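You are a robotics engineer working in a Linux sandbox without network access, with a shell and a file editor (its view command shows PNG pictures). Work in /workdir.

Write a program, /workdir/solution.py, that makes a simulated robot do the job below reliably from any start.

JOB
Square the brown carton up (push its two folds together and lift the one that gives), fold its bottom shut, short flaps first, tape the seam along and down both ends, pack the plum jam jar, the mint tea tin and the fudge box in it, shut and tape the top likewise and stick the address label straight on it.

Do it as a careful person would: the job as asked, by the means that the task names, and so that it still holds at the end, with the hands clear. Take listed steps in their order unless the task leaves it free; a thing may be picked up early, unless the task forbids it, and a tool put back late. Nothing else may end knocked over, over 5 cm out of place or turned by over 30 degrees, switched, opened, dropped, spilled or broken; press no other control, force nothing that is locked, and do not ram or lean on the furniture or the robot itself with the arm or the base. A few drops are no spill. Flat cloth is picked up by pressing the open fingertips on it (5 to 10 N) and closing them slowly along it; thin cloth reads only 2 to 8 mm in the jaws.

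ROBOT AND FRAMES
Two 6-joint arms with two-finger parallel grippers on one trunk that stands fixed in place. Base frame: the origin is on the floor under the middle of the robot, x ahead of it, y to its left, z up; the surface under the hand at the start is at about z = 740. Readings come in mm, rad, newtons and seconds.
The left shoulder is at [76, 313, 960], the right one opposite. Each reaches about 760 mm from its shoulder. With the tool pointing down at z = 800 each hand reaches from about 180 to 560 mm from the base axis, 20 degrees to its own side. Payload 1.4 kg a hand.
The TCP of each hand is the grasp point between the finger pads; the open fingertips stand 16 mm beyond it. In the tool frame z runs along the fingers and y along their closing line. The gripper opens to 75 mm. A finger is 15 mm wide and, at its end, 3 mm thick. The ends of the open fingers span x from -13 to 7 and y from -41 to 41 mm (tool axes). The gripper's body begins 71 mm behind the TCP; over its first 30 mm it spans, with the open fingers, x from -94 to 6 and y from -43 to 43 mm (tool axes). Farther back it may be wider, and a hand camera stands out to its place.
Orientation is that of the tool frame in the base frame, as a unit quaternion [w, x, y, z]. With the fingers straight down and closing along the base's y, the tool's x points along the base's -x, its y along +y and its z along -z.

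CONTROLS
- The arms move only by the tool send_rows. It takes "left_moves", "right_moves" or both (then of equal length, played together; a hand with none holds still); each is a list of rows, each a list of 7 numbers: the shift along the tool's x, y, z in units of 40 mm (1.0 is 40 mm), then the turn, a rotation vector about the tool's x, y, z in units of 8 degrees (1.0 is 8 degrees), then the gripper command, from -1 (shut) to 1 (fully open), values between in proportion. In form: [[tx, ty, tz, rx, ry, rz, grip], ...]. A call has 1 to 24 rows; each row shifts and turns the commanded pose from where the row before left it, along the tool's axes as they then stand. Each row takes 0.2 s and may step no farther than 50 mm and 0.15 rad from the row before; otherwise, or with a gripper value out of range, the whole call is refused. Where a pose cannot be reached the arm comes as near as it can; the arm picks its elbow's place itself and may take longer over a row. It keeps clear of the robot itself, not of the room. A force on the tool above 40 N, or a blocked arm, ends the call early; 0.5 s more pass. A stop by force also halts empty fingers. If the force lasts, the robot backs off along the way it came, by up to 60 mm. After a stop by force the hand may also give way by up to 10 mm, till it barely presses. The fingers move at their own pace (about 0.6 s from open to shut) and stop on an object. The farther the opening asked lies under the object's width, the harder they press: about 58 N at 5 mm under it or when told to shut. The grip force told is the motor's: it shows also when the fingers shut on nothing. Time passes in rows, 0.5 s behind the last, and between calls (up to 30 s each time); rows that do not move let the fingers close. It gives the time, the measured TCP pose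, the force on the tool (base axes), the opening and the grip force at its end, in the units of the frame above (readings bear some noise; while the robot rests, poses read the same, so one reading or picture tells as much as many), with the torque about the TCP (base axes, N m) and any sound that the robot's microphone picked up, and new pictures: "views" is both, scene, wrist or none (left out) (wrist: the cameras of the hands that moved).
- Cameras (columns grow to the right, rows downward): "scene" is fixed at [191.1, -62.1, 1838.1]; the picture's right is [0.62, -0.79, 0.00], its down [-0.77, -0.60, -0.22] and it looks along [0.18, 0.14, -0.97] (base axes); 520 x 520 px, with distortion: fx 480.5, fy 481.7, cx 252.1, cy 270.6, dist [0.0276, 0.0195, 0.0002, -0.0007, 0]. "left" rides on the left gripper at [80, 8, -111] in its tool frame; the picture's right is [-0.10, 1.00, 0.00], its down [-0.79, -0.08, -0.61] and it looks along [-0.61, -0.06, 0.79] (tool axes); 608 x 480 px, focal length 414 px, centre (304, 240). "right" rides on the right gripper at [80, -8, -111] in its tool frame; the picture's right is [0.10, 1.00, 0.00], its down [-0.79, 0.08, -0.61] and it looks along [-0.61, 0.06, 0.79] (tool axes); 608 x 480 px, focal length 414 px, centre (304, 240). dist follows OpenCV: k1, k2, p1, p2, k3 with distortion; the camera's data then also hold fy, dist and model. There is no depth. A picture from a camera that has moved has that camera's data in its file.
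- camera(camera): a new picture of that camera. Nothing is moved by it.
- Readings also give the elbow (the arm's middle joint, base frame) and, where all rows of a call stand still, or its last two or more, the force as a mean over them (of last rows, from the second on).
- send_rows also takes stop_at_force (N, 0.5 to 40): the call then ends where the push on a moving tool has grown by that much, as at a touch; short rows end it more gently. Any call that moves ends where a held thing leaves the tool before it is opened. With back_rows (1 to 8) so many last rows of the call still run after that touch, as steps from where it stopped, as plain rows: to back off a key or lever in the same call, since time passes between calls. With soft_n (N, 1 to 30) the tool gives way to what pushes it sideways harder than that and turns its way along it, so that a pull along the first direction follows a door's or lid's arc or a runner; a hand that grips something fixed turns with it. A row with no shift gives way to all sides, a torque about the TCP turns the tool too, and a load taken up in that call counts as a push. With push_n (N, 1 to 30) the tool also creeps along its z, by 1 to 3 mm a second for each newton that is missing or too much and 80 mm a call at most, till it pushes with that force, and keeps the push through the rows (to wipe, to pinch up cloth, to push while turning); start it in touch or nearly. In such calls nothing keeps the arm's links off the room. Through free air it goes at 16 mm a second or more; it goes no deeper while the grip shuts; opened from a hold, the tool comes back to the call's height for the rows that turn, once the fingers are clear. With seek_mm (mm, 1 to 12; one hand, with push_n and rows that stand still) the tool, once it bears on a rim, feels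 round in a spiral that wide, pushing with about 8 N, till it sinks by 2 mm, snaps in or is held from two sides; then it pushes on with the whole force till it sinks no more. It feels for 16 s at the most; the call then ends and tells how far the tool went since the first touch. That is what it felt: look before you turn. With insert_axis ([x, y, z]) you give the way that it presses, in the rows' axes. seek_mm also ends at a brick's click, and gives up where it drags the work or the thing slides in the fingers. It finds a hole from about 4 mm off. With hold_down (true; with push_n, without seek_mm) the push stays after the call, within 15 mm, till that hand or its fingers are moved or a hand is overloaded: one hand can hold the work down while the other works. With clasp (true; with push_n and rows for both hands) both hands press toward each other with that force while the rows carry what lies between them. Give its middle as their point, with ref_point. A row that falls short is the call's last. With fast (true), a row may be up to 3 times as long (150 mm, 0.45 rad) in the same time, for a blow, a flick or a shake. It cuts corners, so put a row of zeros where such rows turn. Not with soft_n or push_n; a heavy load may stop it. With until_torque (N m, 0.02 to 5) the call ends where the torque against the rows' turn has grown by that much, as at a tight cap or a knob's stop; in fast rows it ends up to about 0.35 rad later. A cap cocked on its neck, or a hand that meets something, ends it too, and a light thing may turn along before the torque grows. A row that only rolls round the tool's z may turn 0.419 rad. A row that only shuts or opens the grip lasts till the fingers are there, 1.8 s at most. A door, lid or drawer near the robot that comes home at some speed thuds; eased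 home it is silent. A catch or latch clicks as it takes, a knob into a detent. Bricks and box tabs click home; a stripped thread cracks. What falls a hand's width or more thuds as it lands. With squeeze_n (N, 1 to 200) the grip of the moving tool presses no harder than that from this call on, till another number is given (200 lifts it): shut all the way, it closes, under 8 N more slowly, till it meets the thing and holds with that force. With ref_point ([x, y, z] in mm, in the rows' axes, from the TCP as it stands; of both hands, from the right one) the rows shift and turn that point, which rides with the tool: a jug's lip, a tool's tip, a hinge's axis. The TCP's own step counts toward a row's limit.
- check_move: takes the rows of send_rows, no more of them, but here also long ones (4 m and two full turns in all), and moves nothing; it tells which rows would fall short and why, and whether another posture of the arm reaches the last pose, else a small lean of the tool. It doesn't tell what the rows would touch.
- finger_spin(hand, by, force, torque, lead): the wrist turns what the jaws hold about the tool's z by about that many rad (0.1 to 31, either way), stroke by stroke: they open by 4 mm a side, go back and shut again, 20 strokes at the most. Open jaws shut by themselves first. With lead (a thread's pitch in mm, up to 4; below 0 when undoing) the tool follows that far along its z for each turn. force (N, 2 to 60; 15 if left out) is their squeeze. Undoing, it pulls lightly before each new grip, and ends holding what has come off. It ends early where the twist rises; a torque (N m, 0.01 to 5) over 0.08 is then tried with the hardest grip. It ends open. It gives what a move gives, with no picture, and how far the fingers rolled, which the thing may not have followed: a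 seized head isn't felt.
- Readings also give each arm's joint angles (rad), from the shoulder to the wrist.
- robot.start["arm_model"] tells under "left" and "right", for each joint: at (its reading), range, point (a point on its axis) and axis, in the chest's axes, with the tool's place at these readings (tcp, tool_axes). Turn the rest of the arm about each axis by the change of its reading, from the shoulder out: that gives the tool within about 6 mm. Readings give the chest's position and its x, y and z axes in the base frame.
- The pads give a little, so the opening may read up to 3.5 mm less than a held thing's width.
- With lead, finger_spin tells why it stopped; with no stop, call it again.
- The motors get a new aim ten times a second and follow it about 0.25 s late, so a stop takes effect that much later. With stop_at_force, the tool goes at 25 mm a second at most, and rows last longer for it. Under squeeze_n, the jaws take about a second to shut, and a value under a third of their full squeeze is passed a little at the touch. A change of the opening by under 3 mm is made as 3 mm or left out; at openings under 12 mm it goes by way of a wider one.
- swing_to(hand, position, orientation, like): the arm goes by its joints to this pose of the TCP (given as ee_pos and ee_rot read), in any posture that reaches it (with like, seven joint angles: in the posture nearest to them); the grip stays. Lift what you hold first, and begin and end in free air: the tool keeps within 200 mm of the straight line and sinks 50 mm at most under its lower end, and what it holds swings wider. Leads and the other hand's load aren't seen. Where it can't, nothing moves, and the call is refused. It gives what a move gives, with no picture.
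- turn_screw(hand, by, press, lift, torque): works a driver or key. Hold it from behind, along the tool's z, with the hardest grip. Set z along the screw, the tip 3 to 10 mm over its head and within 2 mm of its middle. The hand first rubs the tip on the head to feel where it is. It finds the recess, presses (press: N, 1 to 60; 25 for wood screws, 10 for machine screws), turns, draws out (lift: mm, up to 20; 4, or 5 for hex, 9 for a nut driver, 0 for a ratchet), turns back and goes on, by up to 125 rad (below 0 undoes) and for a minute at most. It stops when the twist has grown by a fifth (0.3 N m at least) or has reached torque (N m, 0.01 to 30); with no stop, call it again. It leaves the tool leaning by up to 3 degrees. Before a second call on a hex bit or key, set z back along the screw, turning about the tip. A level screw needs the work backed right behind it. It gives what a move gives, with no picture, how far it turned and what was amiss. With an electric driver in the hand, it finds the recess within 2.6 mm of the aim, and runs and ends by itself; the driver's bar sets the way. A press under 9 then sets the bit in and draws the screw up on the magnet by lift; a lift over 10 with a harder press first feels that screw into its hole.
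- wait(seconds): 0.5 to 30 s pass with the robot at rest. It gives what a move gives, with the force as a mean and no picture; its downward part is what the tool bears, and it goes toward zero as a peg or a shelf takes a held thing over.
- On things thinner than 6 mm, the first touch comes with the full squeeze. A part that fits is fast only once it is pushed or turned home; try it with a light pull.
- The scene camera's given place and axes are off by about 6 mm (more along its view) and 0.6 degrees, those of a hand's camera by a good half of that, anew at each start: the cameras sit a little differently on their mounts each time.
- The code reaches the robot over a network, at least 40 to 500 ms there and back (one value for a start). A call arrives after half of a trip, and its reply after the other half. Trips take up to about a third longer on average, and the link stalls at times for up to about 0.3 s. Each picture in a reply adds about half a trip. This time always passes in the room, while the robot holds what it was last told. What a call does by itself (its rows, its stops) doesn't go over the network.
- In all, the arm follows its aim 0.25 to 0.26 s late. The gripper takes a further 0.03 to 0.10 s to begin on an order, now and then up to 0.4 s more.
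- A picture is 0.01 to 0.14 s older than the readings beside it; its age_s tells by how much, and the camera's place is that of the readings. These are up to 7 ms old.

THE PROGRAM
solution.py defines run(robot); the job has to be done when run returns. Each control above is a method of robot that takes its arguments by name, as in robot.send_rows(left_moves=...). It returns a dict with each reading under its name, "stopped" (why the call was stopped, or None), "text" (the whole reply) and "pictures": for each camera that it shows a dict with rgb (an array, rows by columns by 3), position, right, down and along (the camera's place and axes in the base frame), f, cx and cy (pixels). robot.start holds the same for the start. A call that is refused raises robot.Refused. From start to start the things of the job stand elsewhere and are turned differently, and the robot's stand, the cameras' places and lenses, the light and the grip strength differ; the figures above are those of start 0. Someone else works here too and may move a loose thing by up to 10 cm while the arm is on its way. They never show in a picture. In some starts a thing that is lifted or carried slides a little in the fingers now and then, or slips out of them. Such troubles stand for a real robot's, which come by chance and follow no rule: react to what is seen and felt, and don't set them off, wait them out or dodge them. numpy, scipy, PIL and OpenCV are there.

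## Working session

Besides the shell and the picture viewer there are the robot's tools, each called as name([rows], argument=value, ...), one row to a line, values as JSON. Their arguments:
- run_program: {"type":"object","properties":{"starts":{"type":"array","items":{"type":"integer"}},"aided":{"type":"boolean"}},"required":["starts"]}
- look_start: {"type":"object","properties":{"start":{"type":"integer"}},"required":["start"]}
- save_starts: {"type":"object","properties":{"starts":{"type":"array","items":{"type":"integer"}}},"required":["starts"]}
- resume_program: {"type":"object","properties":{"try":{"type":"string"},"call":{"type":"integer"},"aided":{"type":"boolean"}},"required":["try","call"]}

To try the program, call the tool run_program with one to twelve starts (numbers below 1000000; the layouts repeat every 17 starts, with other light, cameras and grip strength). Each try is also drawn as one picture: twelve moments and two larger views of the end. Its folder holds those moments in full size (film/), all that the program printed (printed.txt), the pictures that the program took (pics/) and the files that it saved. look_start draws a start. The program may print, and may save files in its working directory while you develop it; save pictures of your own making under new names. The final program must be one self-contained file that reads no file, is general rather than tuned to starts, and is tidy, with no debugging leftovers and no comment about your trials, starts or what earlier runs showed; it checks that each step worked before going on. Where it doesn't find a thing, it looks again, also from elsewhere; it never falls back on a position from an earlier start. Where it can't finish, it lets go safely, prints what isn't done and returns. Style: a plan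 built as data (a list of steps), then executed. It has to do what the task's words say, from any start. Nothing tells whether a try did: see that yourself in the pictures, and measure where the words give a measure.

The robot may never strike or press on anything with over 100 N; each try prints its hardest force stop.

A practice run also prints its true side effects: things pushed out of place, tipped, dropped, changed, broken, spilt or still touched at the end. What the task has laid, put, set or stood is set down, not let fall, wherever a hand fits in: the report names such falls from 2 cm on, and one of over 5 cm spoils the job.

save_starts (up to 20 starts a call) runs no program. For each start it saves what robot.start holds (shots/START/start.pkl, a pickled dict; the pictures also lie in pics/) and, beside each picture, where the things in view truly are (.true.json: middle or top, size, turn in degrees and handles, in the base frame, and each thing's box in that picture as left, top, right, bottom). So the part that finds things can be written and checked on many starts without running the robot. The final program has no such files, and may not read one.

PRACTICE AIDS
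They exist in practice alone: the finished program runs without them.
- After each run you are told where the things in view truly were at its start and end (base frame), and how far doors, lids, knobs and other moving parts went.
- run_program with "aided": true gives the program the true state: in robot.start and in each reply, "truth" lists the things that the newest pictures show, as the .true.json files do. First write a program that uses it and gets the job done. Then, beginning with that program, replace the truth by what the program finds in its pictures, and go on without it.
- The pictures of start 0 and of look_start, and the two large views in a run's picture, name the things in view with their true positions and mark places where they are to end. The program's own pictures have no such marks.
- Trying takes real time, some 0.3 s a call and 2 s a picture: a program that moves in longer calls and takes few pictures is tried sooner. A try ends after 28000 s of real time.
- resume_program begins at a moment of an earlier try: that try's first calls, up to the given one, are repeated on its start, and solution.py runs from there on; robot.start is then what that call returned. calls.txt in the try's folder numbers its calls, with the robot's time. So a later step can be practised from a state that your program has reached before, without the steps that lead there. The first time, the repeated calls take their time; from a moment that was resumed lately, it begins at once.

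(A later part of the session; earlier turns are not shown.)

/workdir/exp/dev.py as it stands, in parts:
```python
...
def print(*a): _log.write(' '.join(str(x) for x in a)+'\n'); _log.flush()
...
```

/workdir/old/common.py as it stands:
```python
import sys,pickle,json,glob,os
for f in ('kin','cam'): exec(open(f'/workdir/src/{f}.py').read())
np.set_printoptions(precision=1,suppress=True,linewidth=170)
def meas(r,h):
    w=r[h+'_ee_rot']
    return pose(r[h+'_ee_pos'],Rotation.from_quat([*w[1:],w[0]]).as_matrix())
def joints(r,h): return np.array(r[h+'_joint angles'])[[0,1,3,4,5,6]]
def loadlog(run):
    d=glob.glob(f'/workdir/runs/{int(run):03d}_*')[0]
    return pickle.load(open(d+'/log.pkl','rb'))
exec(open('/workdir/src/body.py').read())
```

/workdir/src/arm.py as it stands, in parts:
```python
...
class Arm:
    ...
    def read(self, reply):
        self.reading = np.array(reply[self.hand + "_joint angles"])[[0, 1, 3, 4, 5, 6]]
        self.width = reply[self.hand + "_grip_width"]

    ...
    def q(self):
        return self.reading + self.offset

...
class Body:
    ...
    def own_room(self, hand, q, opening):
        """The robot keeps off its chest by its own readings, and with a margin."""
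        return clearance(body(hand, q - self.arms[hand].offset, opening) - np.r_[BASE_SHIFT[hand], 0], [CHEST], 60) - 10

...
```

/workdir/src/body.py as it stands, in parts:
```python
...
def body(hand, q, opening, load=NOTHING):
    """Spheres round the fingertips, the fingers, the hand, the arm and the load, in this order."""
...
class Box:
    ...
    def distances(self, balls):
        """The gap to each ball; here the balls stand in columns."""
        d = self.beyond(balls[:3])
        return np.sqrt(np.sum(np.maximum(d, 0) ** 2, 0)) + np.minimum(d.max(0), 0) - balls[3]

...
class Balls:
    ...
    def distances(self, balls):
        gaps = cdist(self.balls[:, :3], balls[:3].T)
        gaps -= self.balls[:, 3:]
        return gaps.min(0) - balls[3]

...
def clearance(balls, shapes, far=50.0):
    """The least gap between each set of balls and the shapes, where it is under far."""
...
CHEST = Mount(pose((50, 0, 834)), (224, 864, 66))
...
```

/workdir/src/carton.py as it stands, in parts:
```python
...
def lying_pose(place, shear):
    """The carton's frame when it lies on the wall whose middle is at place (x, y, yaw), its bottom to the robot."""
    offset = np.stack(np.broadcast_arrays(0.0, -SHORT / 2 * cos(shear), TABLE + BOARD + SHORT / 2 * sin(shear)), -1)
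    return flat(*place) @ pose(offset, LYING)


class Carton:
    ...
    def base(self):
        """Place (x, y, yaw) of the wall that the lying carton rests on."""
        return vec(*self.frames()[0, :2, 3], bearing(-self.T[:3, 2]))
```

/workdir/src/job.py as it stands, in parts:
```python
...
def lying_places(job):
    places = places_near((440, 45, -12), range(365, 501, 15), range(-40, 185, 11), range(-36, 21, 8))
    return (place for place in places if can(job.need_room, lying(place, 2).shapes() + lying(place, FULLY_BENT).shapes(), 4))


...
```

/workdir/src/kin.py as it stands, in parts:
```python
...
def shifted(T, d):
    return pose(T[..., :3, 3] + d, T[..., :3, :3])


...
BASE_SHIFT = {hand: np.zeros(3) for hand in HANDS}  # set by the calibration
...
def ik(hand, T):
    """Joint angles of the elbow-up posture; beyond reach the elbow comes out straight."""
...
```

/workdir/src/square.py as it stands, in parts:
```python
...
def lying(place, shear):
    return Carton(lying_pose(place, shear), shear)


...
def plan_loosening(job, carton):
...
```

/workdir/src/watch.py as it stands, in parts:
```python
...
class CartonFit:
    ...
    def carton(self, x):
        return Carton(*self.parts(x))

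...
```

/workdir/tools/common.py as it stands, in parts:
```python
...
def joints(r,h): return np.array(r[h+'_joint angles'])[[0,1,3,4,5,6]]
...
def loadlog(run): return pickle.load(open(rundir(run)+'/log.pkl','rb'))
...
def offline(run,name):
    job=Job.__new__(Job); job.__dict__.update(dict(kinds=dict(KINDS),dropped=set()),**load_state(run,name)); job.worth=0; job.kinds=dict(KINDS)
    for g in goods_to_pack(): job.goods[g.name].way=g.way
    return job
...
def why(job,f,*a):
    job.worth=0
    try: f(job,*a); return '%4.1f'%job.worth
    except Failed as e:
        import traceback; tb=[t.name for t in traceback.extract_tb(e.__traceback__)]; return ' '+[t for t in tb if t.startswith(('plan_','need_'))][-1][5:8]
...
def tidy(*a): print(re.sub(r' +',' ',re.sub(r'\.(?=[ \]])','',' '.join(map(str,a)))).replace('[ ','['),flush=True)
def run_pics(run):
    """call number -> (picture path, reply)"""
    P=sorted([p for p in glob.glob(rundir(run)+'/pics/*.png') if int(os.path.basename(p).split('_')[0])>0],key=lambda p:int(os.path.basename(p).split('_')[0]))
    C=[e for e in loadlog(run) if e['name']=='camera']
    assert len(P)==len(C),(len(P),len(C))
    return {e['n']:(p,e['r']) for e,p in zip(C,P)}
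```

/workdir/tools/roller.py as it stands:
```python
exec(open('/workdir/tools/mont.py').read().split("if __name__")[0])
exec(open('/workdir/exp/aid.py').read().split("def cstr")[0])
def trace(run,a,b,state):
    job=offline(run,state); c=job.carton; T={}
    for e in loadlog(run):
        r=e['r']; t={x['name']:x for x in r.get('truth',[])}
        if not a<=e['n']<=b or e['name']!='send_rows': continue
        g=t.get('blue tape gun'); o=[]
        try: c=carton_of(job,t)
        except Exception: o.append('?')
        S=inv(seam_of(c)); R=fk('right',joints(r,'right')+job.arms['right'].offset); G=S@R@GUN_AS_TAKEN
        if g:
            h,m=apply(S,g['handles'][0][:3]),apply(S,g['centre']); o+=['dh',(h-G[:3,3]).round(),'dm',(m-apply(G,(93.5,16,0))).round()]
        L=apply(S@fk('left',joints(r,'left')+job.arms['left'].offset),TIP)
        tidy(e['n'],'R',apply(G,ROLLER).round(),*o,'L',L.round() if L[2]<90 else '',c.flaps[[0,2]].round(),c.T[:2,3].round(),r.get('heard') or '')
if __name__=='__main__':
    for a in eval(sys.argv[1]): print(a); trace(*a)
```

```bash
cd /workdir && sed -n '100,205p' src/watch.py; sed -n '/^def gun_at/,$p' src/gun.py
```

```text
def see_carton(job):
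    """Look at the carton from afar, then from above on both sides; it may not be as it was meant to be."""
    if job.seen is job.carton and job.seen_at == job.moves:
        return
    clear_hands(job)
    free = [hand for hand in HANDS if not job.arms[hand].holds]
    views = [job.look(camera) for camera in ("scene", *free)]
    guesses = [job.carton] + [job.seen] * bool(abs(job.seen.T[2] - job.carton.T[2])[:3].max() > 0.5)
    options = []
    for reach in (30, 70):
        if not any(share > 0.75 for _, share in options):
            options += [CartonFit(views, guess).roughly(reach) for guess in guesses]
    carton = max(options, key=lambda option: option[1])[0]
    job.expect(carton)
    middle = corners(carton).mean(0)
    for hand in free:
        with contextlib.suppress(Failed):
            views.append(job.look_at(hand, middle, 430, bearing(middle - arm_base(hand)) + 15 * SIDE[hand], 55))
    carton, score = CartonFit(views, guesses[0], carton).closely()
    if score < 0.18:
        job.expect(guesses[0])
        raise Failed("the carton does not stand as it should")
    job.expect(carton)
    job.seen, job.seen_at, job.views = carton, job.moves, views


def tape_shows(job):
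    """Whether the board is more orange on both sides of the seam, all along it, than farther out."""
    spots = apply(seam_of(job.carton), np.array([[(x, y, 0) for x in range(-90, 91, 10)] for y in (-7, 7, -52, 52)]))
    blues = np.array([view.sample(spots, np.where(view.mask, tints(view.rgb)[..., 1], np.nan), np.nan) for view in job.views
                      if unit(view.T[:3, 3] - spots[0, 9])[2] > 0.5])
    less_blue = blues[:, 2:] - blues[:, :2] > 0.09
    return less_blue.any(0).mean(1).min() > 0.8


def see_tape(job):
    see_carton(job)
    if job.carton.flaps[:4].min() > 80 and not tape_shows(job):
        job.strip_laid = False
        job.expect(folded(job.carton, {0: HALF_SHUT, 2: HALF_SHUT}))
        see_carton(job)


# ---------------------------------------------------------------- watching what is held

GUN_PLATE = np.array([(59, 43, -29), (163, 43, -29), (242, -27, -29), (236, -35, -29), (189, -26, -29), (59, -13, -29)], float)


def look_at_held(job, hand, point, yaws):
    """The other hand's pictures of what a hand holds."""
    views = []
    for yaw in yaws:
        with contextlib.suppress(Failed):
            views.append(job.look_at(OTHER[hand], point, 290, yaw, 25))
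    job.park(OTHER[hand])
    return views


def fit_held(job, views, frames, spread, edges, solid):
    """How a held thing has slid or swung between the pads; frames places it for such moves."""
    x, score = fit_outline(views, lambda x: carried(frames(x), edges), 0 * spread, spread,
                           lambda x: [*job.things["carton"], *solid(frames(x))], 16, 300)
    return x * (score > 0.15)


def gun_edges(eyes):
    drums = ((54.5, ROLL), (12, ROLLER))
    rims = [loop(circle(radius, z, 24) + centre) for radius, centre in drums for z in (-25, 25)]
    return np.vstack([*rims, loop(circle(37.6, 25, 24) + ROLL), loop(GUN_PLATE), *(sides(radius, -25, 25, eyes, centre) for radius, centre in drums)])


def gun_solids(G):
    return [Cylinder(G @ pose(ROLL), (109, 109, 50)), Box(G @ pose(5 * X), (108, 23, 28)),
            Box(G @ pose((112, 13, -27.5)), (105, 54, 2)), Box(G @ pose((185, -8, -27.5), rz(-25)), (90, 25, 2))]


def see_gun_in_hand(job):
    """The gun can slide along its handle and swing sideways; whatever else the fit finds is the camera's error."""
    def moved(x):
        return pose(x[..., :3] + GUN_GRIPPED, from_rotvec(x[..., 3:])) @ pose(-GUN_GRIPPED)

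    arm = job.arms["right"]
    G = arm.pose @ GUN_AS_TAKEN
    views = look_at_held(job, "right", apply(G, ROLL + 30 * X), (-70, -25))
    edges = gun_edges(apply(inv(G), np.reshape([view.T[:3, 3] for view in views], (-1, 3))))
    slip = moved(fit_held(job, views, lambda x: G @ moved(x), vec(6, 3, 3, 1.2, 6, 1.2), edges, gun_solids) * (1, 0, 0, 0, 1, 0))
    astray = norm(apply(slip, ROLLER) - ROLLER)
    job.gun_in_hand = GUN_AS_TAKEN @ slip if astray > 6 else GUN_AS_TAKEN
    arm.load = placed(job.gun_in_hand, GUN_BALLS)
    if astray > 22:
        raise Failed("the gun has swung round in the fingers")


def see_goods_in_hand(job, hand, goods):
    def frames(x):
        return T @ pose(x[..., :3], ry(x[..., 3])) @ held

    arm, kind = job.arms[hand], KINDS[goods.name]
    T, held = arm.pose, inv(goods.grasp)
    F = T @ held
    views = [job.look(hand), *look_at_held(job, hand, apply(F, goods.size[2] / 2 * Z), [bearing(F[:, 0]) - 80 * SIDE[hand]])]
    edges = kind.outline(apply(inv(F), [view.T[:3, 3] for view in views]))
    held = inv(T) @ frames(fit_held(job, views, frames, vec(8, 2, 7, 4), edges, kind.shapes))
    goods.grasp, arm.load = inv(held), placed(held, goods.balls())
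def gun_at(seam, x, z, steep):
    """The gun with its roller at x along the seam and z over it, and its handle raised by steep."""
    R = ry(-np.asarray(steep, float)) @ np.column_stack([-X, Z, Y])
    return seam @ pose(np.stack(np.broadcast_arrays(x, 0, z), -1) - R @ ROLLER, R)
```

View /workdir/runs/105_start218/film.png

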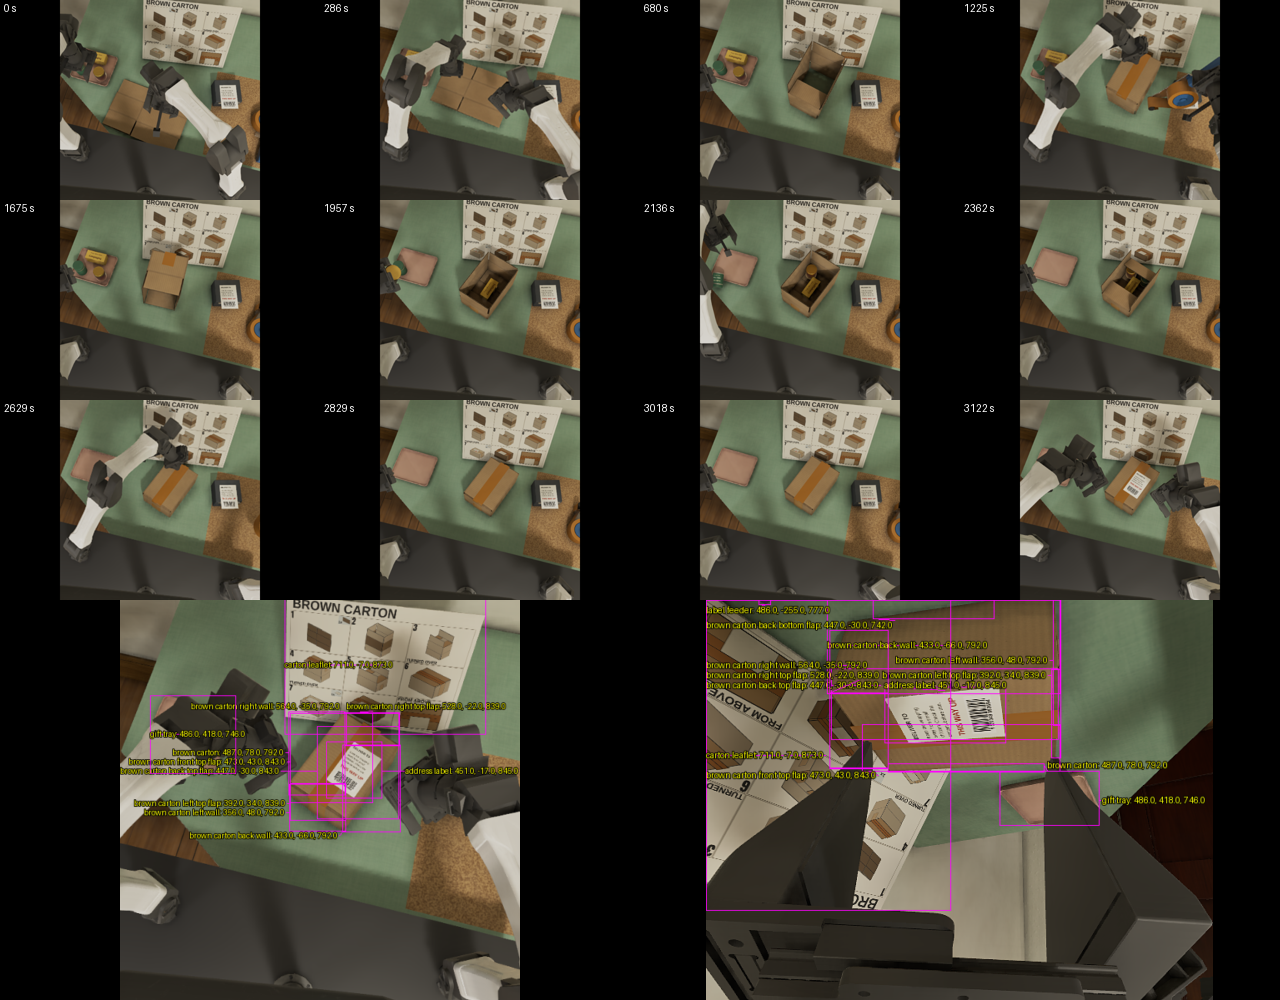

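```bash
cd /workdir && sed -n '/^-- 13 /,/^-- 14 /p;/^-- 18 /,/^-- 21 /p;/^-- 27 /,/^-- 28 /p' runs/105_start218/out.txt | grep -v "^==\|^--" | cut -c1-110; cat tools/tapes.py | head -30
```

```text
     363 locate gun True [ 264.3 -461.1   -8.6] err [-1.7 -4.1  1.4]
     365 see_near gun True [ 271.1 -459.9   -9.6] err [ 5.1 -2.9  0.4]
  STOP 385 stopped in row 6 (right hand): the held thing left the tool; the commanded pose is now the measured
trouble as I tape the bottom: the gun slipped out of the fingers
     395 [453 8 866] y-14 sh89 [46 86 51 86]
     401 locate gun True [ 249.1 -511.5   30.1] err [ 0.1 -4.5  1.1]
     404 see_near gun True [ 249.4 -512.1   28.7] err [ 0.4 -5.1 -0.3]
     gun [  3.4   0.  -18.4] err [1.1 0.3 2.1]
  NOTE 447 heard: snap
trouble as I tape the bottom: the strip did not run in one piece
     466 [452 9 866] y-15 sh87 [90 89 90 89]
     475 see_near gun True [ 256.1 -520.1   30.6] err [-0.9 -5.1 -0.4]
     gun [0. 0. 0.] err [-2.8 -0.6  0.4]
  NOTE 503 heard: snap, rip, rip
  NOTE 518 heard: snap
trouble as I tape the bottom: the strip did not run in one piece
     538 [462 6 866] y-15 sh87 [89 89 90 89]
     544 locate gun True [ 256.5 -526.1   34.1] err [-1.5 -4.1  1.1]
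     547 see_near gun True [ 257.5 -527.5   33.2] err [-0.5 -5.5  0.2]
     gun [-1.3  0.  -5.9] err [1.  0.1 2.3]
  NOTE 575 heard: snap, rip, rip
  NOTE 590 heard: snap
trouble as I tape the bottom: the strip did not run in one piece
     610 [475 2 866] y-15 sh88 [89 89 89 89]
     619 see_near gun True [ 263.9 -533.7   36.8] err [-0.1 -4.7 -0.2]
     gun [0. 0. 0.] err [-3.1  0.3 -2.5]
  NOTE 660 heard: rip, snap
     668 [480 1 866] y-15 sh89 [90 89 90 89]
     held [  2.3   0.3 -28.2] err [-0.7 -3.1 -1.6] tilt 15 15 w 42.8
trouble as I pack the fudge box: no room or reach for the left hand
     741 [437 21 794] y-20 sh92 [0 0 0 2]
     held [-0.7  0.3  5. ] err [-0.7 -0.6 -2.6] tilt 13 13 w 43.6
     790 [429 25 794] y-21 sh92 [0 1 0 1]
       fudge box [ 15.1  -1.2 -28. ] tilt 3
     held [-3.1  0.6 -0.9] err [-0.1 -5.2 -0.2] tilt 14 15 w 53.3
trouble as I pack the plum jam jar: the plum jam jar met something on its way into the carton
     821 [433 21 794] y-22 sh92 [0 0 0 2]
     held [ 3.6 -1.7  0.2] err [-2.7 -2.  -0.7] tilt 15 14 w 53.3
trouble as I pack the plum jam jar: the plum jam jar met something on its way into the carton
     838 [435 21 794] y-22 sh92 [0 0 0 1]
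     held [-2.5  2.  -0.4] err [-0.  -3.8 -0.3] tilt 14 14 w 53.3
trouble as I pack the plum jam jar: the plum jam jar met something on its way into the carton
     855 [442 18 794] y-23 sh92 [ 0 -1 0 1]
     held [ 2.9 -1.5  0.3] err [-2.6 -2.3 -1.3] tilt 14 15 w 52.9
trouble as I pack the plum jam jar: the plum jam jar met something on its way into the carton
     872 [444 16 794] y-23 sh92 [ 0 -2 0 1]
     held [-0. -1. -0.] err [-1.6 -1.1 -0.6] tilt 14 15 w 52.9
     896 [444 16 794] y-24 sh92 [0 0 0 1]
       plum jam jar [ 79.7  44.4 -13. ] tilt 0
  STOP 912 stopped in row 4 (left hand): the held thing left the tool; the commanded pose is now the measured 
trouble as I pack the mint tea tin: the mint tea tin slipped out of the fingers
     921 [444 16 794] y-24 sh92 [0 0 0 1]
     927 locate mint tea tin False [530.3 441.6  -0. ] err [143.3 -22.4   0. ]
     931 locate mint tea tin False [530.3 441.6  -0. ] err [143.3 -22.4   0. ]
     934 locate mint tea tin False [530.3 441.6  -0. ] err [143.3 -22.4   0. ]
     936 locate mint tea tin True [ 377.8  466.8 -164. ] err [-9.2  2.8 -0. ]
     938 see_near mint tea tin True [ 385.9  470.9 -162.6] err [-1.1  6.9 -0. ]
     940 see_near mint tea tin True [ 387.   468.7 -162.7] err [-0.   4.7 -0. ]
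     held [-2.6  0.5 -2.1] err [-1.  -2.2 -0.7] tilt 7 8 w 50.0
     995 [444 15 794] y-23 sh92 [0 0 0 1]
       mint tea tin [ 86.2 -37.2 -12. ] tilt 0
     1101 see_near gun True [ 260.  -539.6   36.2] err [ 1.  -4.6  0.2]
     gun [-4.2  0.  -6.4] err [5.7 3.1 3.2]
  NOTE 1144 heard: snap
trouble as I tape the top: the strip did not run in one piece
     1163 [446 13 794] y-22 sh91 [89 89 90 89] | err 4 0° sh-0 fl[0 0 0 0]
     1172 see_near gun True [ 263.6 -540.7   36.8] err [-0.4 -4.7 -0.2]
     gun [0. 0. 0.] err [-0.6  1.3 -1.5]
  NOTE 1215 heard: snap
trouble as I tape the top: the strip did not run in one piece
     1234 [451 10 794] y-22 sh91 [89 89 90 89] | err 4 0° sh0 fl[0 0 0 0]
     1243 see_near gun True [ 266.  -548.5   40.5] err [-0.  -4.5 -0.5]
     gun [-7.2  0.  -3.4] err [5.7 2.4 1.2]
  NOTE 1283 heard: snap
     1292 [459 7 794] y-22 sh92 [90 90 90 89]
exec(open('/workdir/tools/roller.py').read().split("def trace")[0])
def passes(run):
    tr=[l.split() for l in open(rundir(run)+'/trace.txt')]; name={int(l[0]):l[1].split(':')[0] for l in tr}; L={e['n']:e for e in loadlog(run)}
    for f in sorted(glob.glob(rundir(run)+'/data/*gunheld.pkl')):
        d=load(f); n0=int(os.path.basename(f)[:4]); job=offline(run,sorted(glob.glob(rundir(run)+'/state_*'))[-1].split('_')[-1][:-4]); job.carton=d['carton']; job._tc=None; o=[]; prev=None; k=0
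        for n in range(n0,n0+45):
            if n not in L or name.get(n) not in('roll','tape_seam','brace','travel','hold_shut','swing'): 
                if n>n0+12: break
                continue
            r=L[n]['r']; t={x['name']:x for x in r.get('truth',[])}
            try: c=carton_of(job,t)
            except Exception: continue
            S=inv(seam_of(c)); G=S@fk('right',joints(r,'right')+job.arms['right'].offset)@GUN_AS_TAKEN; g=t.get('blue tape gun')
            P=apply(S@fk('left',joints(r,'left')+job.arms['left'].offset),TIP)
            if name[n]=='brace' and not o: o+=['L',prev.round()[:2],P.round()]
            if P[2]>30: prev=P
            if name[n]=='roll' and g:
                h,m=apply(S,g['handles'][0][:3])-G[:3,3],apply(S,g['centre'])-apply(G,(93.5,16,0)); p=apply(G,ROLLER)+m+(m-h)*1.4; k+=1
                s=''.join(w[0] for w in re.findall(r'\w+',r.get('heard') or ''))
                if k in(1,) or 's' in s and k<9: o+=[p.round(),s]
                if k==3: o+=['L',P.round()[0]]
        tidy(run,'top' if d['carton'].taped else 'bot',*o)
if __name__=='__main__':
    for d in sorted(glob.glob('/workdir/runs/%03d_start*'%int(sys.argv[1]))): passes(sys.argv[1]+'_'+d.split('start')[1])
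```

```bash
cd /workdir && python3 tools/tapes.py 105 2>&1 | cut -c1-170; grep -h -A1 "fudge box \[" runs/105*/out.txt | grep "fudge box \[" | tr -s ' ' | tr '\n' ';'; grep -h "jar \[\|tin \[" runs/105*/out.txt | tr -s ' ' | cut -c1-50 | tr '\n' ';'
```

```text
105_205 bot L [69 1] [76 -0 3] [-126 6 -17] rr L 78.0
105_205 top L [80 0] [89 -1 4] [-128 6 -21] rr L 92.0
105_208 bot L [71 3] [76 -2 4] [-128 6 -11] rr L 78.0
105_208 top L [80 3] [89 -2 4] [-128 4 -10] rr L 91.0
105_209 bot L [71 4] [73 1 6] [-126 6 -17] rr L 76.0
105_209 top L [81 -3] [91 -4 6] [-127 1 -13] rrr L 94.0
105_211 bot L [70 3] [75 1 7] [-127 8 -29] rr L 78.0
105_211 top L [79 4] [90 -1 7] [-127 4 -15] rr L 93.0
105_212 bot L [73 -2] [78 -4 7] [-128 4 -19] rr L 80.0
105_213 bot L [72 -2] [77 -4 6] [-127 6 -17] rr L 80.0
105_216 bot L [71 2] [78 1 3] [-126 3 -13] rr L 80.0
105_216 top L [81 3] [91 -2 3] [-126 9 -17] rr L 93.0
105_218 bot L [83 2] [88 0 3] [-127 4 -9] rr L 90.0
105_218 bot L [74 1] [95 -1 3] [-128 8 -25] rr [-51 -2 12] srr L 97.0
105_218 bot L [74 1] [97 -3 3] [-125 10 -30] rr [-62 -0 15] srr L 100.0
105_218 bot L [72 -0] [94 -1 3] [-127 6 -25] rr L 96.0
105_218 top L [82 2] [89 1 4] [-127 9 -21] rr L 92.0
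105_218 top L [82 1] [119 -14 -11] [-127 -2 -8] rr L 121.0
105_218 top L [84 1] [117 -7 -9] [-127 5 -16] rr L 120.0
 fudge box [ 8.9 -0.7 -27. ] tilt 0; fudge box [ 10.3 -3.2 -27. ] tilt 0; fudge box [ 11.7 0.4 -27. ] tilt 0; fudge box [ 6.6 -3.7 -27. ] tilt 0; fudge box [ 6.9 1.5 -27. ] tilt 0; fudge box [ 4.4 -0.6 -27. ] tilt 0; fudge box [ 15.1 -1.2 -28. ] tilt 3; plum jam jar [ 79.7 36.1 -13. ] tilt 0; mint tea tin [ 84.6 -34.2 -12. ] tilt 0; plum jam jar [ 79.3 37.9 -13. ] tilt 0; mint tea tin [ 84.4 -33. -12. ] tilt 0; plum jam jar [ 79.9 41.3 -13. ] tilt 0; mint tea tin [ 83.8 -34.7 -12. ] tilt 0; plum jam jar [ 80.4 35.8 -13. ] tilt 0; mint tea tin [ 82. -32.7 -12. ] tilt 0; plum jam jar [ 80.5 43. -13. ] tilt 0; mint tea tin [ 84.3 -32.1 -12. ] tilt 0; plum jam jar [ 79. 41.1 -13. ] tilt 0; mint tea tin [ 84.3 -29.1 -12. ] tilt 0; plum jam jar [ 79.7 44.4 -13. ] tilt 0; mint tea tin [ 86.2 -37.2 -12. ] tilt 0;
```

```bash
cd /workdir && cat src/pack.py
```

```text
# ---------------------------------------------------------------- packing

FUDGE, JAR, TIN = "fudge box", "plum jam jar", "mint tea tin"
FLOOR = TABLE + 8
# Ways down into the carton: the height over the floor, how far ahead of the spot, and how far tipped back.
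# The hand barely fits, and its camera has to pass the near flap's edge with room to spare.
LENGTHWISE_IN = np.array([(205, 36, 13), (125, 38, 13), (69, 42, 21), (39, 42, 26), (21, 22, 11), (0, 0, 0)])
INTO_CORNER = np.array([(205, -12, 0), (150, -12, 0), (100, -8, 0), (55, 0, 0), (25, 0, 0), (0, 0, 0)])


class Goods:
    """A thing to pack; its frame is in the middle of its foot. Its spot leaves the near flap room to swing in."""

    def __init__(self, name, size, squeeze, weight, spot, way, grips):
        self.name, self.size, self.squeeze, self.weight = name, vec(*size), squeeze, weight
        self.spot, self.way, self.round = vec(*spot), way, size[0] == size[1]
        self.grasps = [pose((along, 0, size[2] - depth), down(0, lean)) @ pose(-TOE) for lean, along, depth in grips]
        self.opening, self.taken_at, self.grasp, self.packed = size[1] + 19, None, None, False

    def in_place(self, carton):
        return carton.T @ pose((*self.spot, FLOOR - carton.T[2, 3]))

    def shape(self, T):
        return (Cylinder if self.round else Box)(T @ pose(self.size[2] / 2 * Z), self.size)

    def balls(self):
        x, y, height = self.size / 2 - 8
        rim = circle(y, 0, 8) if self.round else grid(np.linspace(-x, x, 4), (-y, y), (0,)).T
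        return np.c_[np.vstack([rim, rim + (2 * height + 8) * Z]), np.full(2 * len(rim), 8)]


def goods_to_pack():
    slanting = [(lean, 0, 24) for lean in range(45, 61, 5)]
    return [Goods(FUDGE, (100, 45, 40), 22, 1.6, (0, 0), LENGTHWISE_IN, ((15, 20, 28), (20, 28, 28), (24, 34, 28))),
            Goods(JAR, (54, 54, 68), 35, 2.4, (81, 44), INTO_CORNER, slanting),
            Goods(TIN, (51, 51, 70), 22, 1.2, (82, -40), INTO_CORNER, slanting)]


def picking(grasps):
    """Hand poses before a grasp, at it and with the thing lifted."""
    return np.stack([shifted(grasps @ pose(-25 * Z), 35 * Z), grasps, shifted(grasps, 40 * Z)], -3)


def plan_pick(job, hand, goods, F, grasp):
    heading, = grid(range(0, 360, 10) if goods.round else (0, 180))
    paths = picking(F @ turned(rz(heading)) @ grasp)
    return job.best(hand, paths, goods.opening, want=20, but=("arm", goods.name), touching=("table", "tray"))


def plan_put_in(job, hand, goods, carton, grasp):
    """The hand's way down into the carton, leaning away from the wall that the spot is next to."""
    heights, ahead, tipped = goods.way.T
    aside = np.sign(goods.spot[1])
    yaw, tilt, shift, pitch = grid(range(0, 17, 4), range(4, 15, 2), (0,), (-5, 0, 5)) if aside else grid((0,), (0,), range(-4, 7, 2), range(-6, 7, 3))
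    spots = np.c_[goods.spot[0] + ahead, goods.spot[1] * np.interp(heights, (55, 150), (1, 0.85)), heights + FLOOR - carton.T[2, 3]]
    spots = spots + np.c_[shift, 0 * shift, np.hypot(goods.size[0] * sin(pitch), goods.size[1] * sin(tilt)) / 2][:, None]
    paths = carton.T @ pose(spots, (rz(aside * yaw) @ rx(aside * tilt) @ ry(pitch))[:, None] @ ry(-tipped)) @ grasp
    inside = [Box(b.T, 2 * b.half - (0, 4, 0)) for b in carton.shapes()] + [g.shape(g.in_place(carton)) for g in job.goods.values() if g.packed]
    return job.best(hand, paths, goods.size[1] + 7, tilt / 20 + yaw / 80 + abs(shift) / 20 + abs(pitch) / 12, want=9,
                    but=("arm", "carton", goods.name), avoid=[inside] * len(heights), load=NOTHING)


def plan_packing(job, goods, F):
    """A hand and a grasp with which the goods can be picked up from F and go into the carton."""
    def plan(hand, grasp):
        plan_pick(job, hand, goods, F, grasp)
        plan_put_in(job, hand, goods, job.carton, grasp)
        return hand, grasp

    return job.best_of(plan, itertools.product(HANDS, goods.grasps))


def plan_moving(job, hand, goods, F, goal):
    """The way to move the goods over the table with whatever grasp the hand can make; they roll into line as it shuts."""
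    if clearance(placed(goal, goods.balls()), job.shapes(("table", goods.name))) < 12:
        raise Failed(f"no room for the {goods.name}")
    job.need_table(*apply(goal, rectangle(*goods.size[:2])))
    headings = range(0, 360, 30 if goods.round else 180)
    lean, heading, flip, roll, twist, along = grid(range(-50, 61, 10), headings, headings,
                                                   *[(0,)] * 3 if goods.round else (range(-12, 13, 6), (-14, 0, 14), range(-24, 25, 12)))
    at = turned(rz(heading)) @ pose(np.outer(along, X) + (goods.size[2] - 22) * Z)
    hold = turned(down(0, lean)) @ pose(-TOE)
    paths = np.hstack([picking(F @ at @ turned(rz(twist) @ rx(roll)) @ hold), picking(goal @ turned(rz(flip)) @ at @ hold)[:, ::-1]])
    return job.best(hand, paths, goods.opening, abs(lean) / 100 + abs(roll) / 16 + abs(twist) / 28 + abs(along) / 60, want=20,
                    but=("arm", goods.name), touching=("table", "tray"))


def pick_up(job, hand, goods, plan):
    arm = job.arms[hand]
    job.park(OTHER[hand])
    path = approach(job, hand, goods.name, goods.opening, plan)
    job.ease(**{hand: path[1]})
    job.grasp(hand, goods.size[1] - 10, goods.size[1] + 9, goods.name, path[0], goods.squeeze)
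    F = job.frame(goods.name)
    heading = bearing(inv(F) @ path[1, :, 1]) - 90
    F = F @ turned(rz(heading if goods.round else 180 * round(heading / 180)))
    goods.taken_at, goods.grasp = F, inv(F) @ path[1]
    arm.load, arm.weight = placed(inv(goods.grasp), goods.balls()), (goods.weight, apply(inv(goods.grasp), goods.size[2] / 2 * Z))
    job.move(step=12, hold=1, **{hand: path[2]})
    return path


def plan_setting_ready(job, goods):
    """A hand, and a place on the table to which it can move the goods and from which they can be packed."""
    def plan(hand, place):
        plan_moving(job, hand, goods, job.frame(goods.name), flat(*place, TABLE))
        plan_packing(job, goods, flat(*place, TABLE))
        return hand, place

    options = []
    for hand in HANDS:
        spots = grid(range(300, 561, 25), -SIDE[hand] * np.arange(100, 451, 25), (0,) if goods.round else range(-60, 61, 20)).T
        spots = spots[job.on_table(spots) > 65]
        frames = flat(*spots.T, TABLE)
        free = clearance(placed(frames, goods.balls()), job.shapes(("table", goods.name)), 100.0)
        ease = np.minimum(margin(ik(hand, frames @ goods.grasps[0])), 0.4) + free / 150
        if any(can(plan_moving, job, hand, goods, job.frame(goods.name), F) for F in frames[np.argsort(-ease)[:60:12]]):
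            options += [(hand, spot) for spot in spots[np.argsort(-ease)][:60]]
    return job.best_of(plan, options, 4)


def set_down(job, hand, goods, path, place):
    job.travel(hand, path[0])
    job.ease(**{hand: shifted(path[1], 8 * Z)})
    job.move(step=6, hold=1, **{hand: shifted(path[1], -3 * Z)})
    job.put(goods.name, place)
    job.release(hand, goods.opening, path[2])


def set_back(job, hand, goods):
    set_down(job, hand, goods, picking(goods.taken_at @ goods.grasp)[::-1], job.places[goods.name])


def set_ready(job, goods):
    """Set the goods down where they can be taken as the carton needs it."""
    hand, place = plan_setting_ready(job, goods)
    path = pick_up(job, hand, goods, lambda: plan_moving(job, hand, goods, job.frame(goods.name), flat(*place, TABLE)))
    job.kinds[goods.name] = KINDS[goods.name]
    set_down(job, hand, goods, path[3:], place)


def put_in(job, hand, goods):
    arm = job.arms[hand]
    job.travel(hand, plan_put_in(job, hand, goods, job.carton, goods.grasp)[0])
    see_goods_in_hand(job, hand, goods)
    path = plan_put_in(job, hand, goods, job.carton, goods.grasp)
    job.ease(**{hand: path[1]})
    home = shifted(path[-1], 0.22 * (path[-1] - path[-2])[:3, 3])
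    for k, (T, slack) in enumerate(zip([*path[2:-1], home], (10, 10, 10, 20))):
        job.move(step=8, hold=1, **{hand: T})
        if arm.pose[2, 3] - T[2, 3] > slack:
            job.move(step=12, **{hand: path[k + 1::-1]})
            raise Failed(f"the {goods.name} met something on its way into the carton")
    goods.packed = True
    job.release(hand, goods.size[1] + 7, *path[-2::-1])


def take_goods(job, goods):
    find(job, goods.name)
    if not can(plan_packing, job, goods, job.frame(goods.name)):
        for other in job.goods.values():
            if other is not goods and not other.packed and not can(plan_setting_ready, job, goods):
                set_ready(job, other)
        set_ready(job, goods)
        find(job, goods.name)
    hand, grasp = plan_packing(job, goods, job.frame(goods.name))
    pick_up(job, hand, goods, lambda: plan_pick(job, hand, goods, job.frame(goods.name), grasp))


def pack(job, name):
    goods, hand = job.goods[name], job.holder(name)
    if hand and not can(plan_put_in, job, hand, goods, job.carton, goods.grasp):
        set_back(job, hand, goods)
    if not job.holder(name):
        take_goods(job, goods)
    put_in(job, job.holder(name), goods)
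```

```bash
cd /workdir && sed -e "s/if k in(1,) or 's' in s and k<9:/if True:/; s/range(n0,n0+45)/range(n0,n0+60)/; s/^if __name__.*/for r in sys.argv[1:]: passes(r)\nif 0:/" tools/tapes.py > tools/tapes2.py; python3 tools/tapes2.py 105_218 105_216 | sed 's/L \[[^]]*\] \[[^]]*\]//' | cut -c5-260; sed -n '1,/^def gun_at/p' src/gun.py | sed -n '1,200p' | grep -v '^$' | head -120
```

```text
218 bot  [-127 4 -9] rr [-134 -1 3] [-63 2 12] rr L 90.0 [-52 1 12] r [22 3 13] rrrr [72 4 13] rr [137 -2 -7] r [127 -3 -8] r [127 -4 -9] [126 -1 -5] [144 19 -24] 
218 bot  [-128 8 -25] rr [-124 -1 5] [-51 -2 12] srr L 97.0 [-37 0 12] r [33 1 15] rrr [83 2 14] rr [148 0 -8] r [127 7 -7] r [125 5 -9] [145 22 -29] [157 26 -35] 
218 bot  [-125 10 -30] rr [-126 1 -0] [-62 -0 15] srr L 100.0 [-44 1 14] r [32 1 14] rrr [83 3 12] rr [151 1 -6] r [126 12 -6] r [126 7 -11] [147 29 -35] [160 29 -39] 
218 bot  [-127 6 -25] rr [-130 -2 5] r [-63 -3 12] rr L 96.0 [-42 -0 12] r [28 1 14] rrrr [79 2 14] rr [145 3 -11] r [126 4 -9] r [128 1 -40] r [142 7 -48] rs [150 3 -42] 
218 top  [-127 9 -21] rr [-133 -0 -0] r [-79 3 13] rr L 92.0 [-63 2 13] r [15 2 14] rrr [60 8 13] rr [125 -4 -5] rr [124 -3 -7] [127 -7 -9] [127 -1 -3] [137 19 -24] 
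218 top  [-127 -2 -8] rr [-129 -6 5] [-61 -1 12] rr L 121.0 [-45 -1 12] r [33 -3 14] rrr [80 -1 13] rr [142 -8 -5] r [126 1 -9] r [127 -2 -9] [147 13 -26] [151 17 -28] 
218 top  [-127 5 -16] rr [-131 1 2] [-67 1 13] rr L 120.0 [-49 3 15] r [28 3 14] rrr [73 6 12] rr [128 4 -11] r [127 6 -11] r [127 4 -45] r [144 3 -51] s [150 2 -49] 
216 bot  [-126 3 -13] rr [-134 -6 7] [-71 -0 13] rr L 80.0 [-53 3 13] r [21 2 13] rrr [72 4 14] r [139 2 -7] r [125 3 -13] r [126 3 -46] r [141 2 -49] s [146 3 -45] 
216 top  [-126 9 -17] rr [-134 -4 7] r [-77 3 12] rr L 93.0 [-54 4 12] r [20 5 11] rrr [68 6 13] r [129 3 -9] r [125 4 -15] r [127 3 -46] r [137 1 -46] s [142 0 -45] 
# ---------------------------------------------------------------- the tape gun
# The gun's frame: origin in the handle's middle, x towards the roll, y to its upper side, z up as it lies.
ROLL, ROLLER = vec(130, 25, 0), vec(235, -34, 0)
GUN_LEVEL = TABLE + 29
GUN_WEIGHT, GUN_MIDDLE = 4.0, vec(110, 0, -5)
GUN_BALLS = np.array([(x, 0, 0, 14) for x in range(-48, 60, 20)]
                     + [(*(ROLL + p), 15) for z in (-14, 14) for p in circle(40, z, 10)]
                     + [(*(ROLLER + (x, y, z)), 12) for x, y in ((0, 0), (-10, 14), (-37, 8), (-65, 10)) for z in (-17, 17)])
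TAPING_GRASP = pose((38, 0, -6), down(0, 10, 180))
GUN_GRIPPED = 33 * X
GUN_AS_TAKEN = inv(TAPING_GRASP) @ pose((5, 0, 4.5))  # the pads draw the handle in a little
def lying_gun(place):
    return flat(*place, GUN_LEVEL)
def pick_and_place(starts, ends, lift):
    """Hand poses for moving a thing: before the grasp, at it, lifted, over the goal, at it, and withdrawn."""
    return np.stack([starts @ pose(-60 * Z), starts, shifted(starts, lift * Z), shifted(ends, lift * Z), ends,
                     ends @ pose(-60 * Z)], -3)
def plan_gun_shift(job, start, goal):
    A, B = lying_gun(start), lying_gun(goal)
    room = clearance(np.array([placed(blend(A, B, s), GUN_BALLS) for s in np.linspace(0, 1, 6)]), job.shapes(("gun", "table")))
    if room[1:].min() < min(room[0], 12) or room[-1] < 12:
        raise Failed("no room for the tape gun")
    job.need_table(*apply(B, [ROLL + 30 * X, ROLL - 50 * Y, ROLL - 50 * X, ROLLER]))
    lean, tilt = grid(range(-20, 51, 10), (0, 3, 6))
    spots = np.outer(np.minimum(1.2 * lean - 2, 22), X) - 4 * Z  # upright fingers have to keep farther from the roll
    grasps, cost = np.r_[pose(spots, rx(tilt) @ down(0, lean)), [TAPING_GRASP]], np.r_[np.maximum(20 - lean, 0) / 40 + tilt / 6, 1.5]
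    return job.best("right", pick_and_place(A @ grasps, B @ grasps, 14), 55, cost, but=("gun", "arm"), touching=("table",))
def plan_gun_grasp(job, place):
    T = lying_gun(place) @ TAPING_GRASP
    return job.best("right", np.array([[T @ pose(-60 * Z), T, shifted(T, 110 * Z)]]), 55, but=("gun", "arm"), touching=("table",))
def gun_spots(home):
    """Places near the gun's own where it may be taken the other way round, as taping needs."""
    spots = home + grid(range(-60, 141, 20), range(-120, 61, 20), range(20, 91, 10)).T
    reach = margin(ik("right", lying_gun(spots.T) @ TAPING_GRASP))
    return spots[np.argsort(norm((spots - home) * (1, 1, 2)) / 400 - np.minimum(reach, 0.3) / 0.15)][:300]
def plan_gun_way(job, start, goals, purpose):
    """The places by which the gun gets to a goal that serves the purpose; it may have to be grasped anew on the way."""
    def plan(*way):
        for here, there in zip((start, *way), way):
            plan_gun_shift(job, here, there)
        purpose(job, way[-1])
        return way
    with contextlib.suppress(Failed):
        return job.best_of(plan, goals[:, None], 6)
    goal = job.best_place(goals, lambda goal: (purpose(job, goal), plan_gun_shift(job, goal, goal)), 3)
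    stops = start + nearest(grid(range(-200, 201, 40), range(-200, 201, 40), range(-90, 91, 30)).T, wrap(goal - start, vec(9e3, 9e3, 360)) / 2)
    return job.best_of(plan, ((stop, goal) for stop in stops[:300]), 4)
def take_handle(job, above, T):
    if job.gun_home is None:
        job.gun_home = job.places["gun"]
    job.ease(right=T)
    job.grasp("right", 15, 27, "gun", above)
    job.arms["right"].weight = GUN_WEIGHT, apply(inv(T) @ lying_gun(job.places["gun"]), GUN_MIDDLE)
def leave_handle(job, T, place):
    job.move(step=8, hold=1, right=T)
    job.release("right", 55, T @ pose(-60 * Z))
    job.put("gun", place)
def shift_gun(job, goal):
    path = approach(job, "right", "gun", 55, lambda: plan_gun_shift(job, job.places["gun"], goal))
    take_handle(job, *path[:2])
    job.move(step=12, turn=5, right=path[2:4])
    leave_handle(job, path[4], goal)
def put_gun_back(job):
    def near_home(job, place):
        job.worth -= norm(place - job.gun_home) / 30
    find(job, "gun")
    if not gun_is_home(job):
        homes = nearest(job.gun_home + grid((0, 12, 22, -12), (0, -12, -22, 12), (0,)).T, job.gun_home)
        for place in plan_gun_way(job, job.places["gun"], homes, near_home):
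            shift_gun(job, place)
def gun_is_home(job):
    off = inv(lying_gun(job.gun_home)) @ lying_gun(job.places["gun"])
    return abs(bearing(off[:, 0])) < 15 and max(norm(apply(off, p) - p) for p in (0 * X, GUN_MIDDLE)) < 38
def take_gun(job):
    find(job, "gun")
    if not can(plan_gun_grasp, job, job.places["gun"]):
        spots = gun_spots(job.places["gun"] if job.gun_home is None else job.gun_home)
        for place in plan_gun_way(job, job.places["gun"], spots, plan_gun_grasp):
            shift_gun(job, place)
    path = approach(job, "right", "gun", 55, lambda: plan_gun_grasp(job, job.places["gun"]))
    take_handle(job, *path[:2])
    job.gun_in_hand = GUN_AS_TAKEN
    job.arms["right"].load = placed(job.gun_in_hand, GUN_BALLS)
    job.move(step=15, hold=1, right=path[2])
    job.arms["right"].weigh()
def put_gun_down(job):
    T = lying_gun(job.places["gun"]) @ pose(4.5 * Z) @ inv(job.gun_in_hand)
    job.travel("right", shifted(T, 70 * Z))
    job.ease(right=shifted(T, 12 * Z))
    leave_handle(job, T, job.places["gun"])
    job.gun_in_hand = GUN_AS_TAKEN
def gun_at(seam, x, z, steep):
```

```bash
cd /workdir && python3 - <<'E'
exec(open('tools/common.py').read())
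job=offline('105_219','3'); L={e['n']:e for e in loadlog('105_219')}
print(BASE_SHIFT, job.carton.base(), job.arms['right'].offset.round(3).tolist())
for n in (86,100,114):
    r=L[n]['r']; q=joints(r,'right'); qc=L[n]['order']['right'][0]
    B=body('right',q,0)-np.r_[BASE_SHIFT['right'],0]; d=CHEST.distances(B.T); k=np.argsort(d)[:3]; Bl=body('left',joints(r,'left'),0)-np.r_[BASE_SHIFT['left'],0]
    tidy(n,r['right_ee_pos'],q.round(2).tolist(),'chest',k,d[k],B[k[0]],'other',clearance(B,[Balls(Bl)],200))
P=plan_loosening(job,job.carton); q=ik('right',P['right']); tidy(q.round(2).tolist(),job.own_room('right',q,0),job.own_room('right',ik('right',shifted(P['right'],40*Z)),0),job.worth)
E
grep -n "^8[4-7] \|^9[89] \|^100 " runs/105_start219/trace.txt | cut -c1-120; grep -h "would meet" runs/09[1-9]*/out.txt runs/10*/out.txt | wc -l; cat exp/chest.py | head -30
```

```text
{'left': array([12.2,  4. ,  3. ]), 'right': array([-3.5,  4.1,  6.5])} [437.6  82.6 -21. ] [0.001, 0.014, -0.004, -0.009, 0.025, -0.009]
86 [322.4, -153.4, 791.7] [0.69, 0.19, 2.86, -0.66, 2.11, 0.93] chest [61 60 59] [4 27.4 38.6] [184 -115.2 803.8 18 ] other 198
100 [322.4, -162.0, 796.8] [0.68, 0.18, 2.91, -0.74, 2.13, 0.99] chest [61 60 59] [6.7 28.5 38.5] [186.7 -115 805.8 18 ] other 200
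114 [323.3, -151.8, 798.7] [0.7, 0.19, 2.89, -0.75, 2.12, 0.98] chest [61 60 59] [5.8 27.9 38.1] [185.8 -109.5 806.7 18 ] other 200
[0.69, 0.55, 2.91, -1.09, 2.16, 0.99] 4 -11 -3.7609943940918393
47:85 travel:724 t190 l [305.1 118.8 782.2] F[ 0.9 -1.7 -2.1] w0
48:86 travel:724 t195 r [ 329.7 -151.1 784.1] F[-1. 0.2 4.7] w0
49:87 back_off:2678 t197 r [ 332.2 -147.7 830.7] F[-1.1 -0.5 1.9] w0
55:98 travel:724 t218 l [303.5 117.9 782.6] F[ 0.1 -0.1 -0. ] w0
56:99 travel:724 t223 r [ 347. -153.1 806. ] F[-3. -0.8 3. ] w0
57:100 travel:724 t224 r [ 330.5 -159.5 790. ] F[-3.4 -0.2 4. ] w0
66
RESUME=[('86_15','2')]
def main(job):
    V=[]; clear_hands(job); V.append(job.look('scene'))
    for h,t,d,yaw,dip in [('right',(150,-400,810),200,110,25),('right',(150,-400,810),230,150,30),('right',(150,-400,810),250,70,15),('right',(150,-380,810),220,60,55),('left',(150,-300,810),330,-120,20),('left',(150,-100,810),250,-130,25),('left',(150,400,810),230,-130,25)]:
        with contextlib.suppress(Failed): V.append(job.look_at(h,vec(*t),d,yaw,dip))
    keep(job,'chest',views=V)
```

```bash
cd /workdir && cat > /tmp/a.py <<'E'
exec(open('/workdir/tools/common.py').read())
for n in '2345':
    job=offline('105_204',n); c=job.carton; tidy(n,c.base(),c.shear,why(job,plan_squaring,c.base()),why(job,plan_setting,lying(c.base(),55)),why(job,plan_stop,c))
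print({k:v.round() for k,v in job.places.items()})
P=list(itertools.islice(lying_places(job),400)); print(len(P))
import collections
C=collections.Counter((why(job,plan_setting,lying(p,58))[:2],why(job,plan_swinging_up,c,lying_pose(p,58))[:4]) for p in P[:12]); print(C, P[0])
E
python3 /tmp/a.py; grep "loosen" runs/105_start204/trace.txt | cut -c1-130 | head -24 | awk '{$2="";print}'
```

```text
2 [372.8 6.7 -7 ] 2.0000106449700668 loo -0.8 -0.6
3 [426.3 -14.4 -19.6] 1.9999411030074028 -3.1 -0.3 -0.2
4 [455.5 16 -20.6] 14.873414251577532 sto -3.7 -2.6
5 [455.4 19.7 -21.3] 57.94764049065954 sto sto sto
{'table': array([ 614., -133.,   -0.]), 'leaflet': array([755., -65., -11.]), 'tray': array([511., 256.,  -3.]), 'feeder': array([ 459., -327.,  -16.]), 'gun': array([ 325., -543.,  -15.]), 'carton': array([374.,   6.,  -6.]), 'fudge box': array([511., 300.,  -1.]), 'plum jam jar': array([561., 211.,   0.]), 'mint tea tin': array([456., 218.,  -0.])}
169
Counter({('-1', ' swi'): 8, ('-0', ' swi'): 3, ('-2', ' swi'): 1}) [440.   4.  -4.]
78  t169 l [283.3 22.1 749.8] F[-1.1 1. 2.3] w0 r [ 321.8 -262.6 748.9] F[-0.2 0.1 -0.7] w0
79  t170 l [290.8 18.2 752.1] F[-0.1 -0.2 -0.3] w0
80  t171 l [294.2 16.9 752.3] F[ 0.2 -0.5 -0.6] w0
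81  t172 l [296.5 16.9 750.5] F[-0.3 0.3 0.8] w0
82  t174 l [306.9 12.5 752.2] F[-0.1 -0.1 -0.4] w0
83  t177 l [306.7 14.8 747.7] F[ 1. -0.5 -11.6] w0
84  t179 r [ 321.4 -254.8 745.9] F[-0.1 -0.4 1.4] w0
85  t184 l [303.4 13.7 746.4] F[ 0.4 -3. -10.7] w0 r [ 340.8 -202.8 856.2] F[-0.9 -1.4 1.4] w0
86  t185 l [303.4 13.7 746.4] F[ 0.4 -3. -10.7] w0 r [ 340.8 -202.8 856.2] F[-0.9 -1.4 1.4] w0
87  t188 l [304.4 15.3 745.9] F[ 0.4 -2.3 -10.9] w0 r [ 326.3 -237.2 786.8] F[-1.5 -2.4 2.4] w0
88  t191 l [285. 21.5 798.2] F[-0.3 0.2 0.5] w0 r [ 323.2 -262. 807.5] F[-1.4 -2.5 2.6] w0
104  t222 l [291.7 34.7 750.8] F[-0.8 0.1 2. ] w0 r [ 328.5 -248.7 748.8] F[ 0.6 1.2 -2.1] w0
105  t223 l [298.5 31. 753. ] F[-0.5 0.1 1.7] w0
106  t224 l [301.3 29.2 750.7] F[-0. 0. 0.8] w0
107  t225 l [305.4 30.4 751.1] F[-0.6 -0.1 1.4] w0
108  t226 l [316.3 25.9 752.1] F[ 0.4 -0.3 -0.5] w0
109  t229 l [317. 25.1 747.9] F[ 1.4 -0.2 -11.3] w0
110  t231 r [ 330.2 -241.2 746.4] F[ 0.6 0.8 -0.5] w0
111  t236 l [312.3 19.9 745.2] F[ 1.2 -2.2 -10.3] w0 r [ 347.2 -190.6 855.9] F[ 0.6 1.3 -1. ] w0
112  t237 l [312.3 19.9 745.2] F[ 1.2 -2.2 -10.3] w0 r [ 347.9 -190.7 856.3] F[ 0.6 1.3 -1. ] w0
113  t240 l [313.2 20.5 745.3] F[ 1. -1.6 -9.8] w0 r [ 333.2 -224.1 787. ] F[-0.2 -0.8 0.9] w0
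114  t243 l [295.6 32.8 798.2] F[ 0.3 -0.1 -0.9] w0 r [ 329.5 -251. 805.5] F[-0.2 0.4 -0.3] w0
130  t274 l [307.8 54.1 750.2] F[-1.7 0.9 3.6] w0 r [ 335.3 -230.5 747.4] F[ 0.4 0.8 -1.1] w0
131  t275 l [315. 49.6 752.7] F[-1.8 1.2 4.1] w0
```

```bash
cd /workdir && python3 - <<'E'
exec(open('tools/common.py').read())
import re
for run in sorted(glob.glob('runs/10[05]_*')+glob.glob('runs/099_*')):
    tag=run[5:8]+'_'+run.split('start')[1]
    tr=[l.split() for l in open(run+'/trace.txt')]; N=[int(l[0]) for l in tr if l[1].startswith('clamp_and_carry')]
    if not N: continue
    L={e['n']:e for e in loadlog(tag)}; o=[]
    for n in [k for k in N if k<N[0]+12][-3:]:
        t={x['name']:x for x in L[n]['r'].get('truth',[])}; e=t.get('brown carton') or t.get('brown carton back wall')
        W={k.split()[2]:np.array(v['centre']) for k,v in t.items() if k.endswith('wall')}; 
        F={k.split()[2]+k.split()[3][0]:np.array(v['centre']) for k,v in t.items() if k.endswith('flap')}
        a=[(F[s+'t']-F[s+'b']) if s+'t' in F and s+'b' in F else (F[s+'t']-W[s]) if s+'t' in F and s in W else None for s in ('front','back')]; a=[v for v in a if v is not None]
        o.append('%.0f'%np.degrees(np.arctan2(a[0][2],-a[0][0])) if a else '-')
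    print(tag,*o,end=' | ')
E
sed -n '/^-- 15/,/^-- 17/p' runs/105_start2{05,08,09}/out.txt | grep "y" | grep sh | cut -c1-60
```

```text
099_170 -4 0 0 | 099_171 -5 0 0 | 099_173 -17 0 0 | 099_174 -92 -91 -92 | 099_176 -3 0 0 | 099_177 -90 -92 -92 | 099_178 -5 0 0 | 099_179 8 0 0 | 099_180 -9 -1 0 | 099_182 -6 -1 0 | 099_184 -4 -1 0 | 099_185 -93 -94 -94 | 100_190 -5 0 0 | 100_191 -4 0 0 | 100_193 -6 1 1 | 100_194 -91 -92 -92 | 100_196 -0 0 0 | 100_199 -2 -1 1 | 100_202 28 29 1 | 100_203 -4 0 0 | 105_205 -4 0 0 | 105_208 -0 1 0 | 105_209 -4 0 0 | 105_211 -90 -92 -92 | 105_212 -4 0 1 | 105_213 30 43 90 | 105_216 -4 0 0 | 105_218 11 0 0 |      365 [476 40 855] y-12 sh90 [90 89 89 89]
     383 [443 68 794] y-13 sh91 [0 0 2 1]
     372 [477 19 855] y0 sh89 [89 89 90 89]
     391 [440 68 794] y-15 sh91 [1 0 0 0]
     353 [477 40 856] y-10 sh91 [89 89 90 89]
     371 [461 43 794] y-15 sh90 [0 1 0 1]
```

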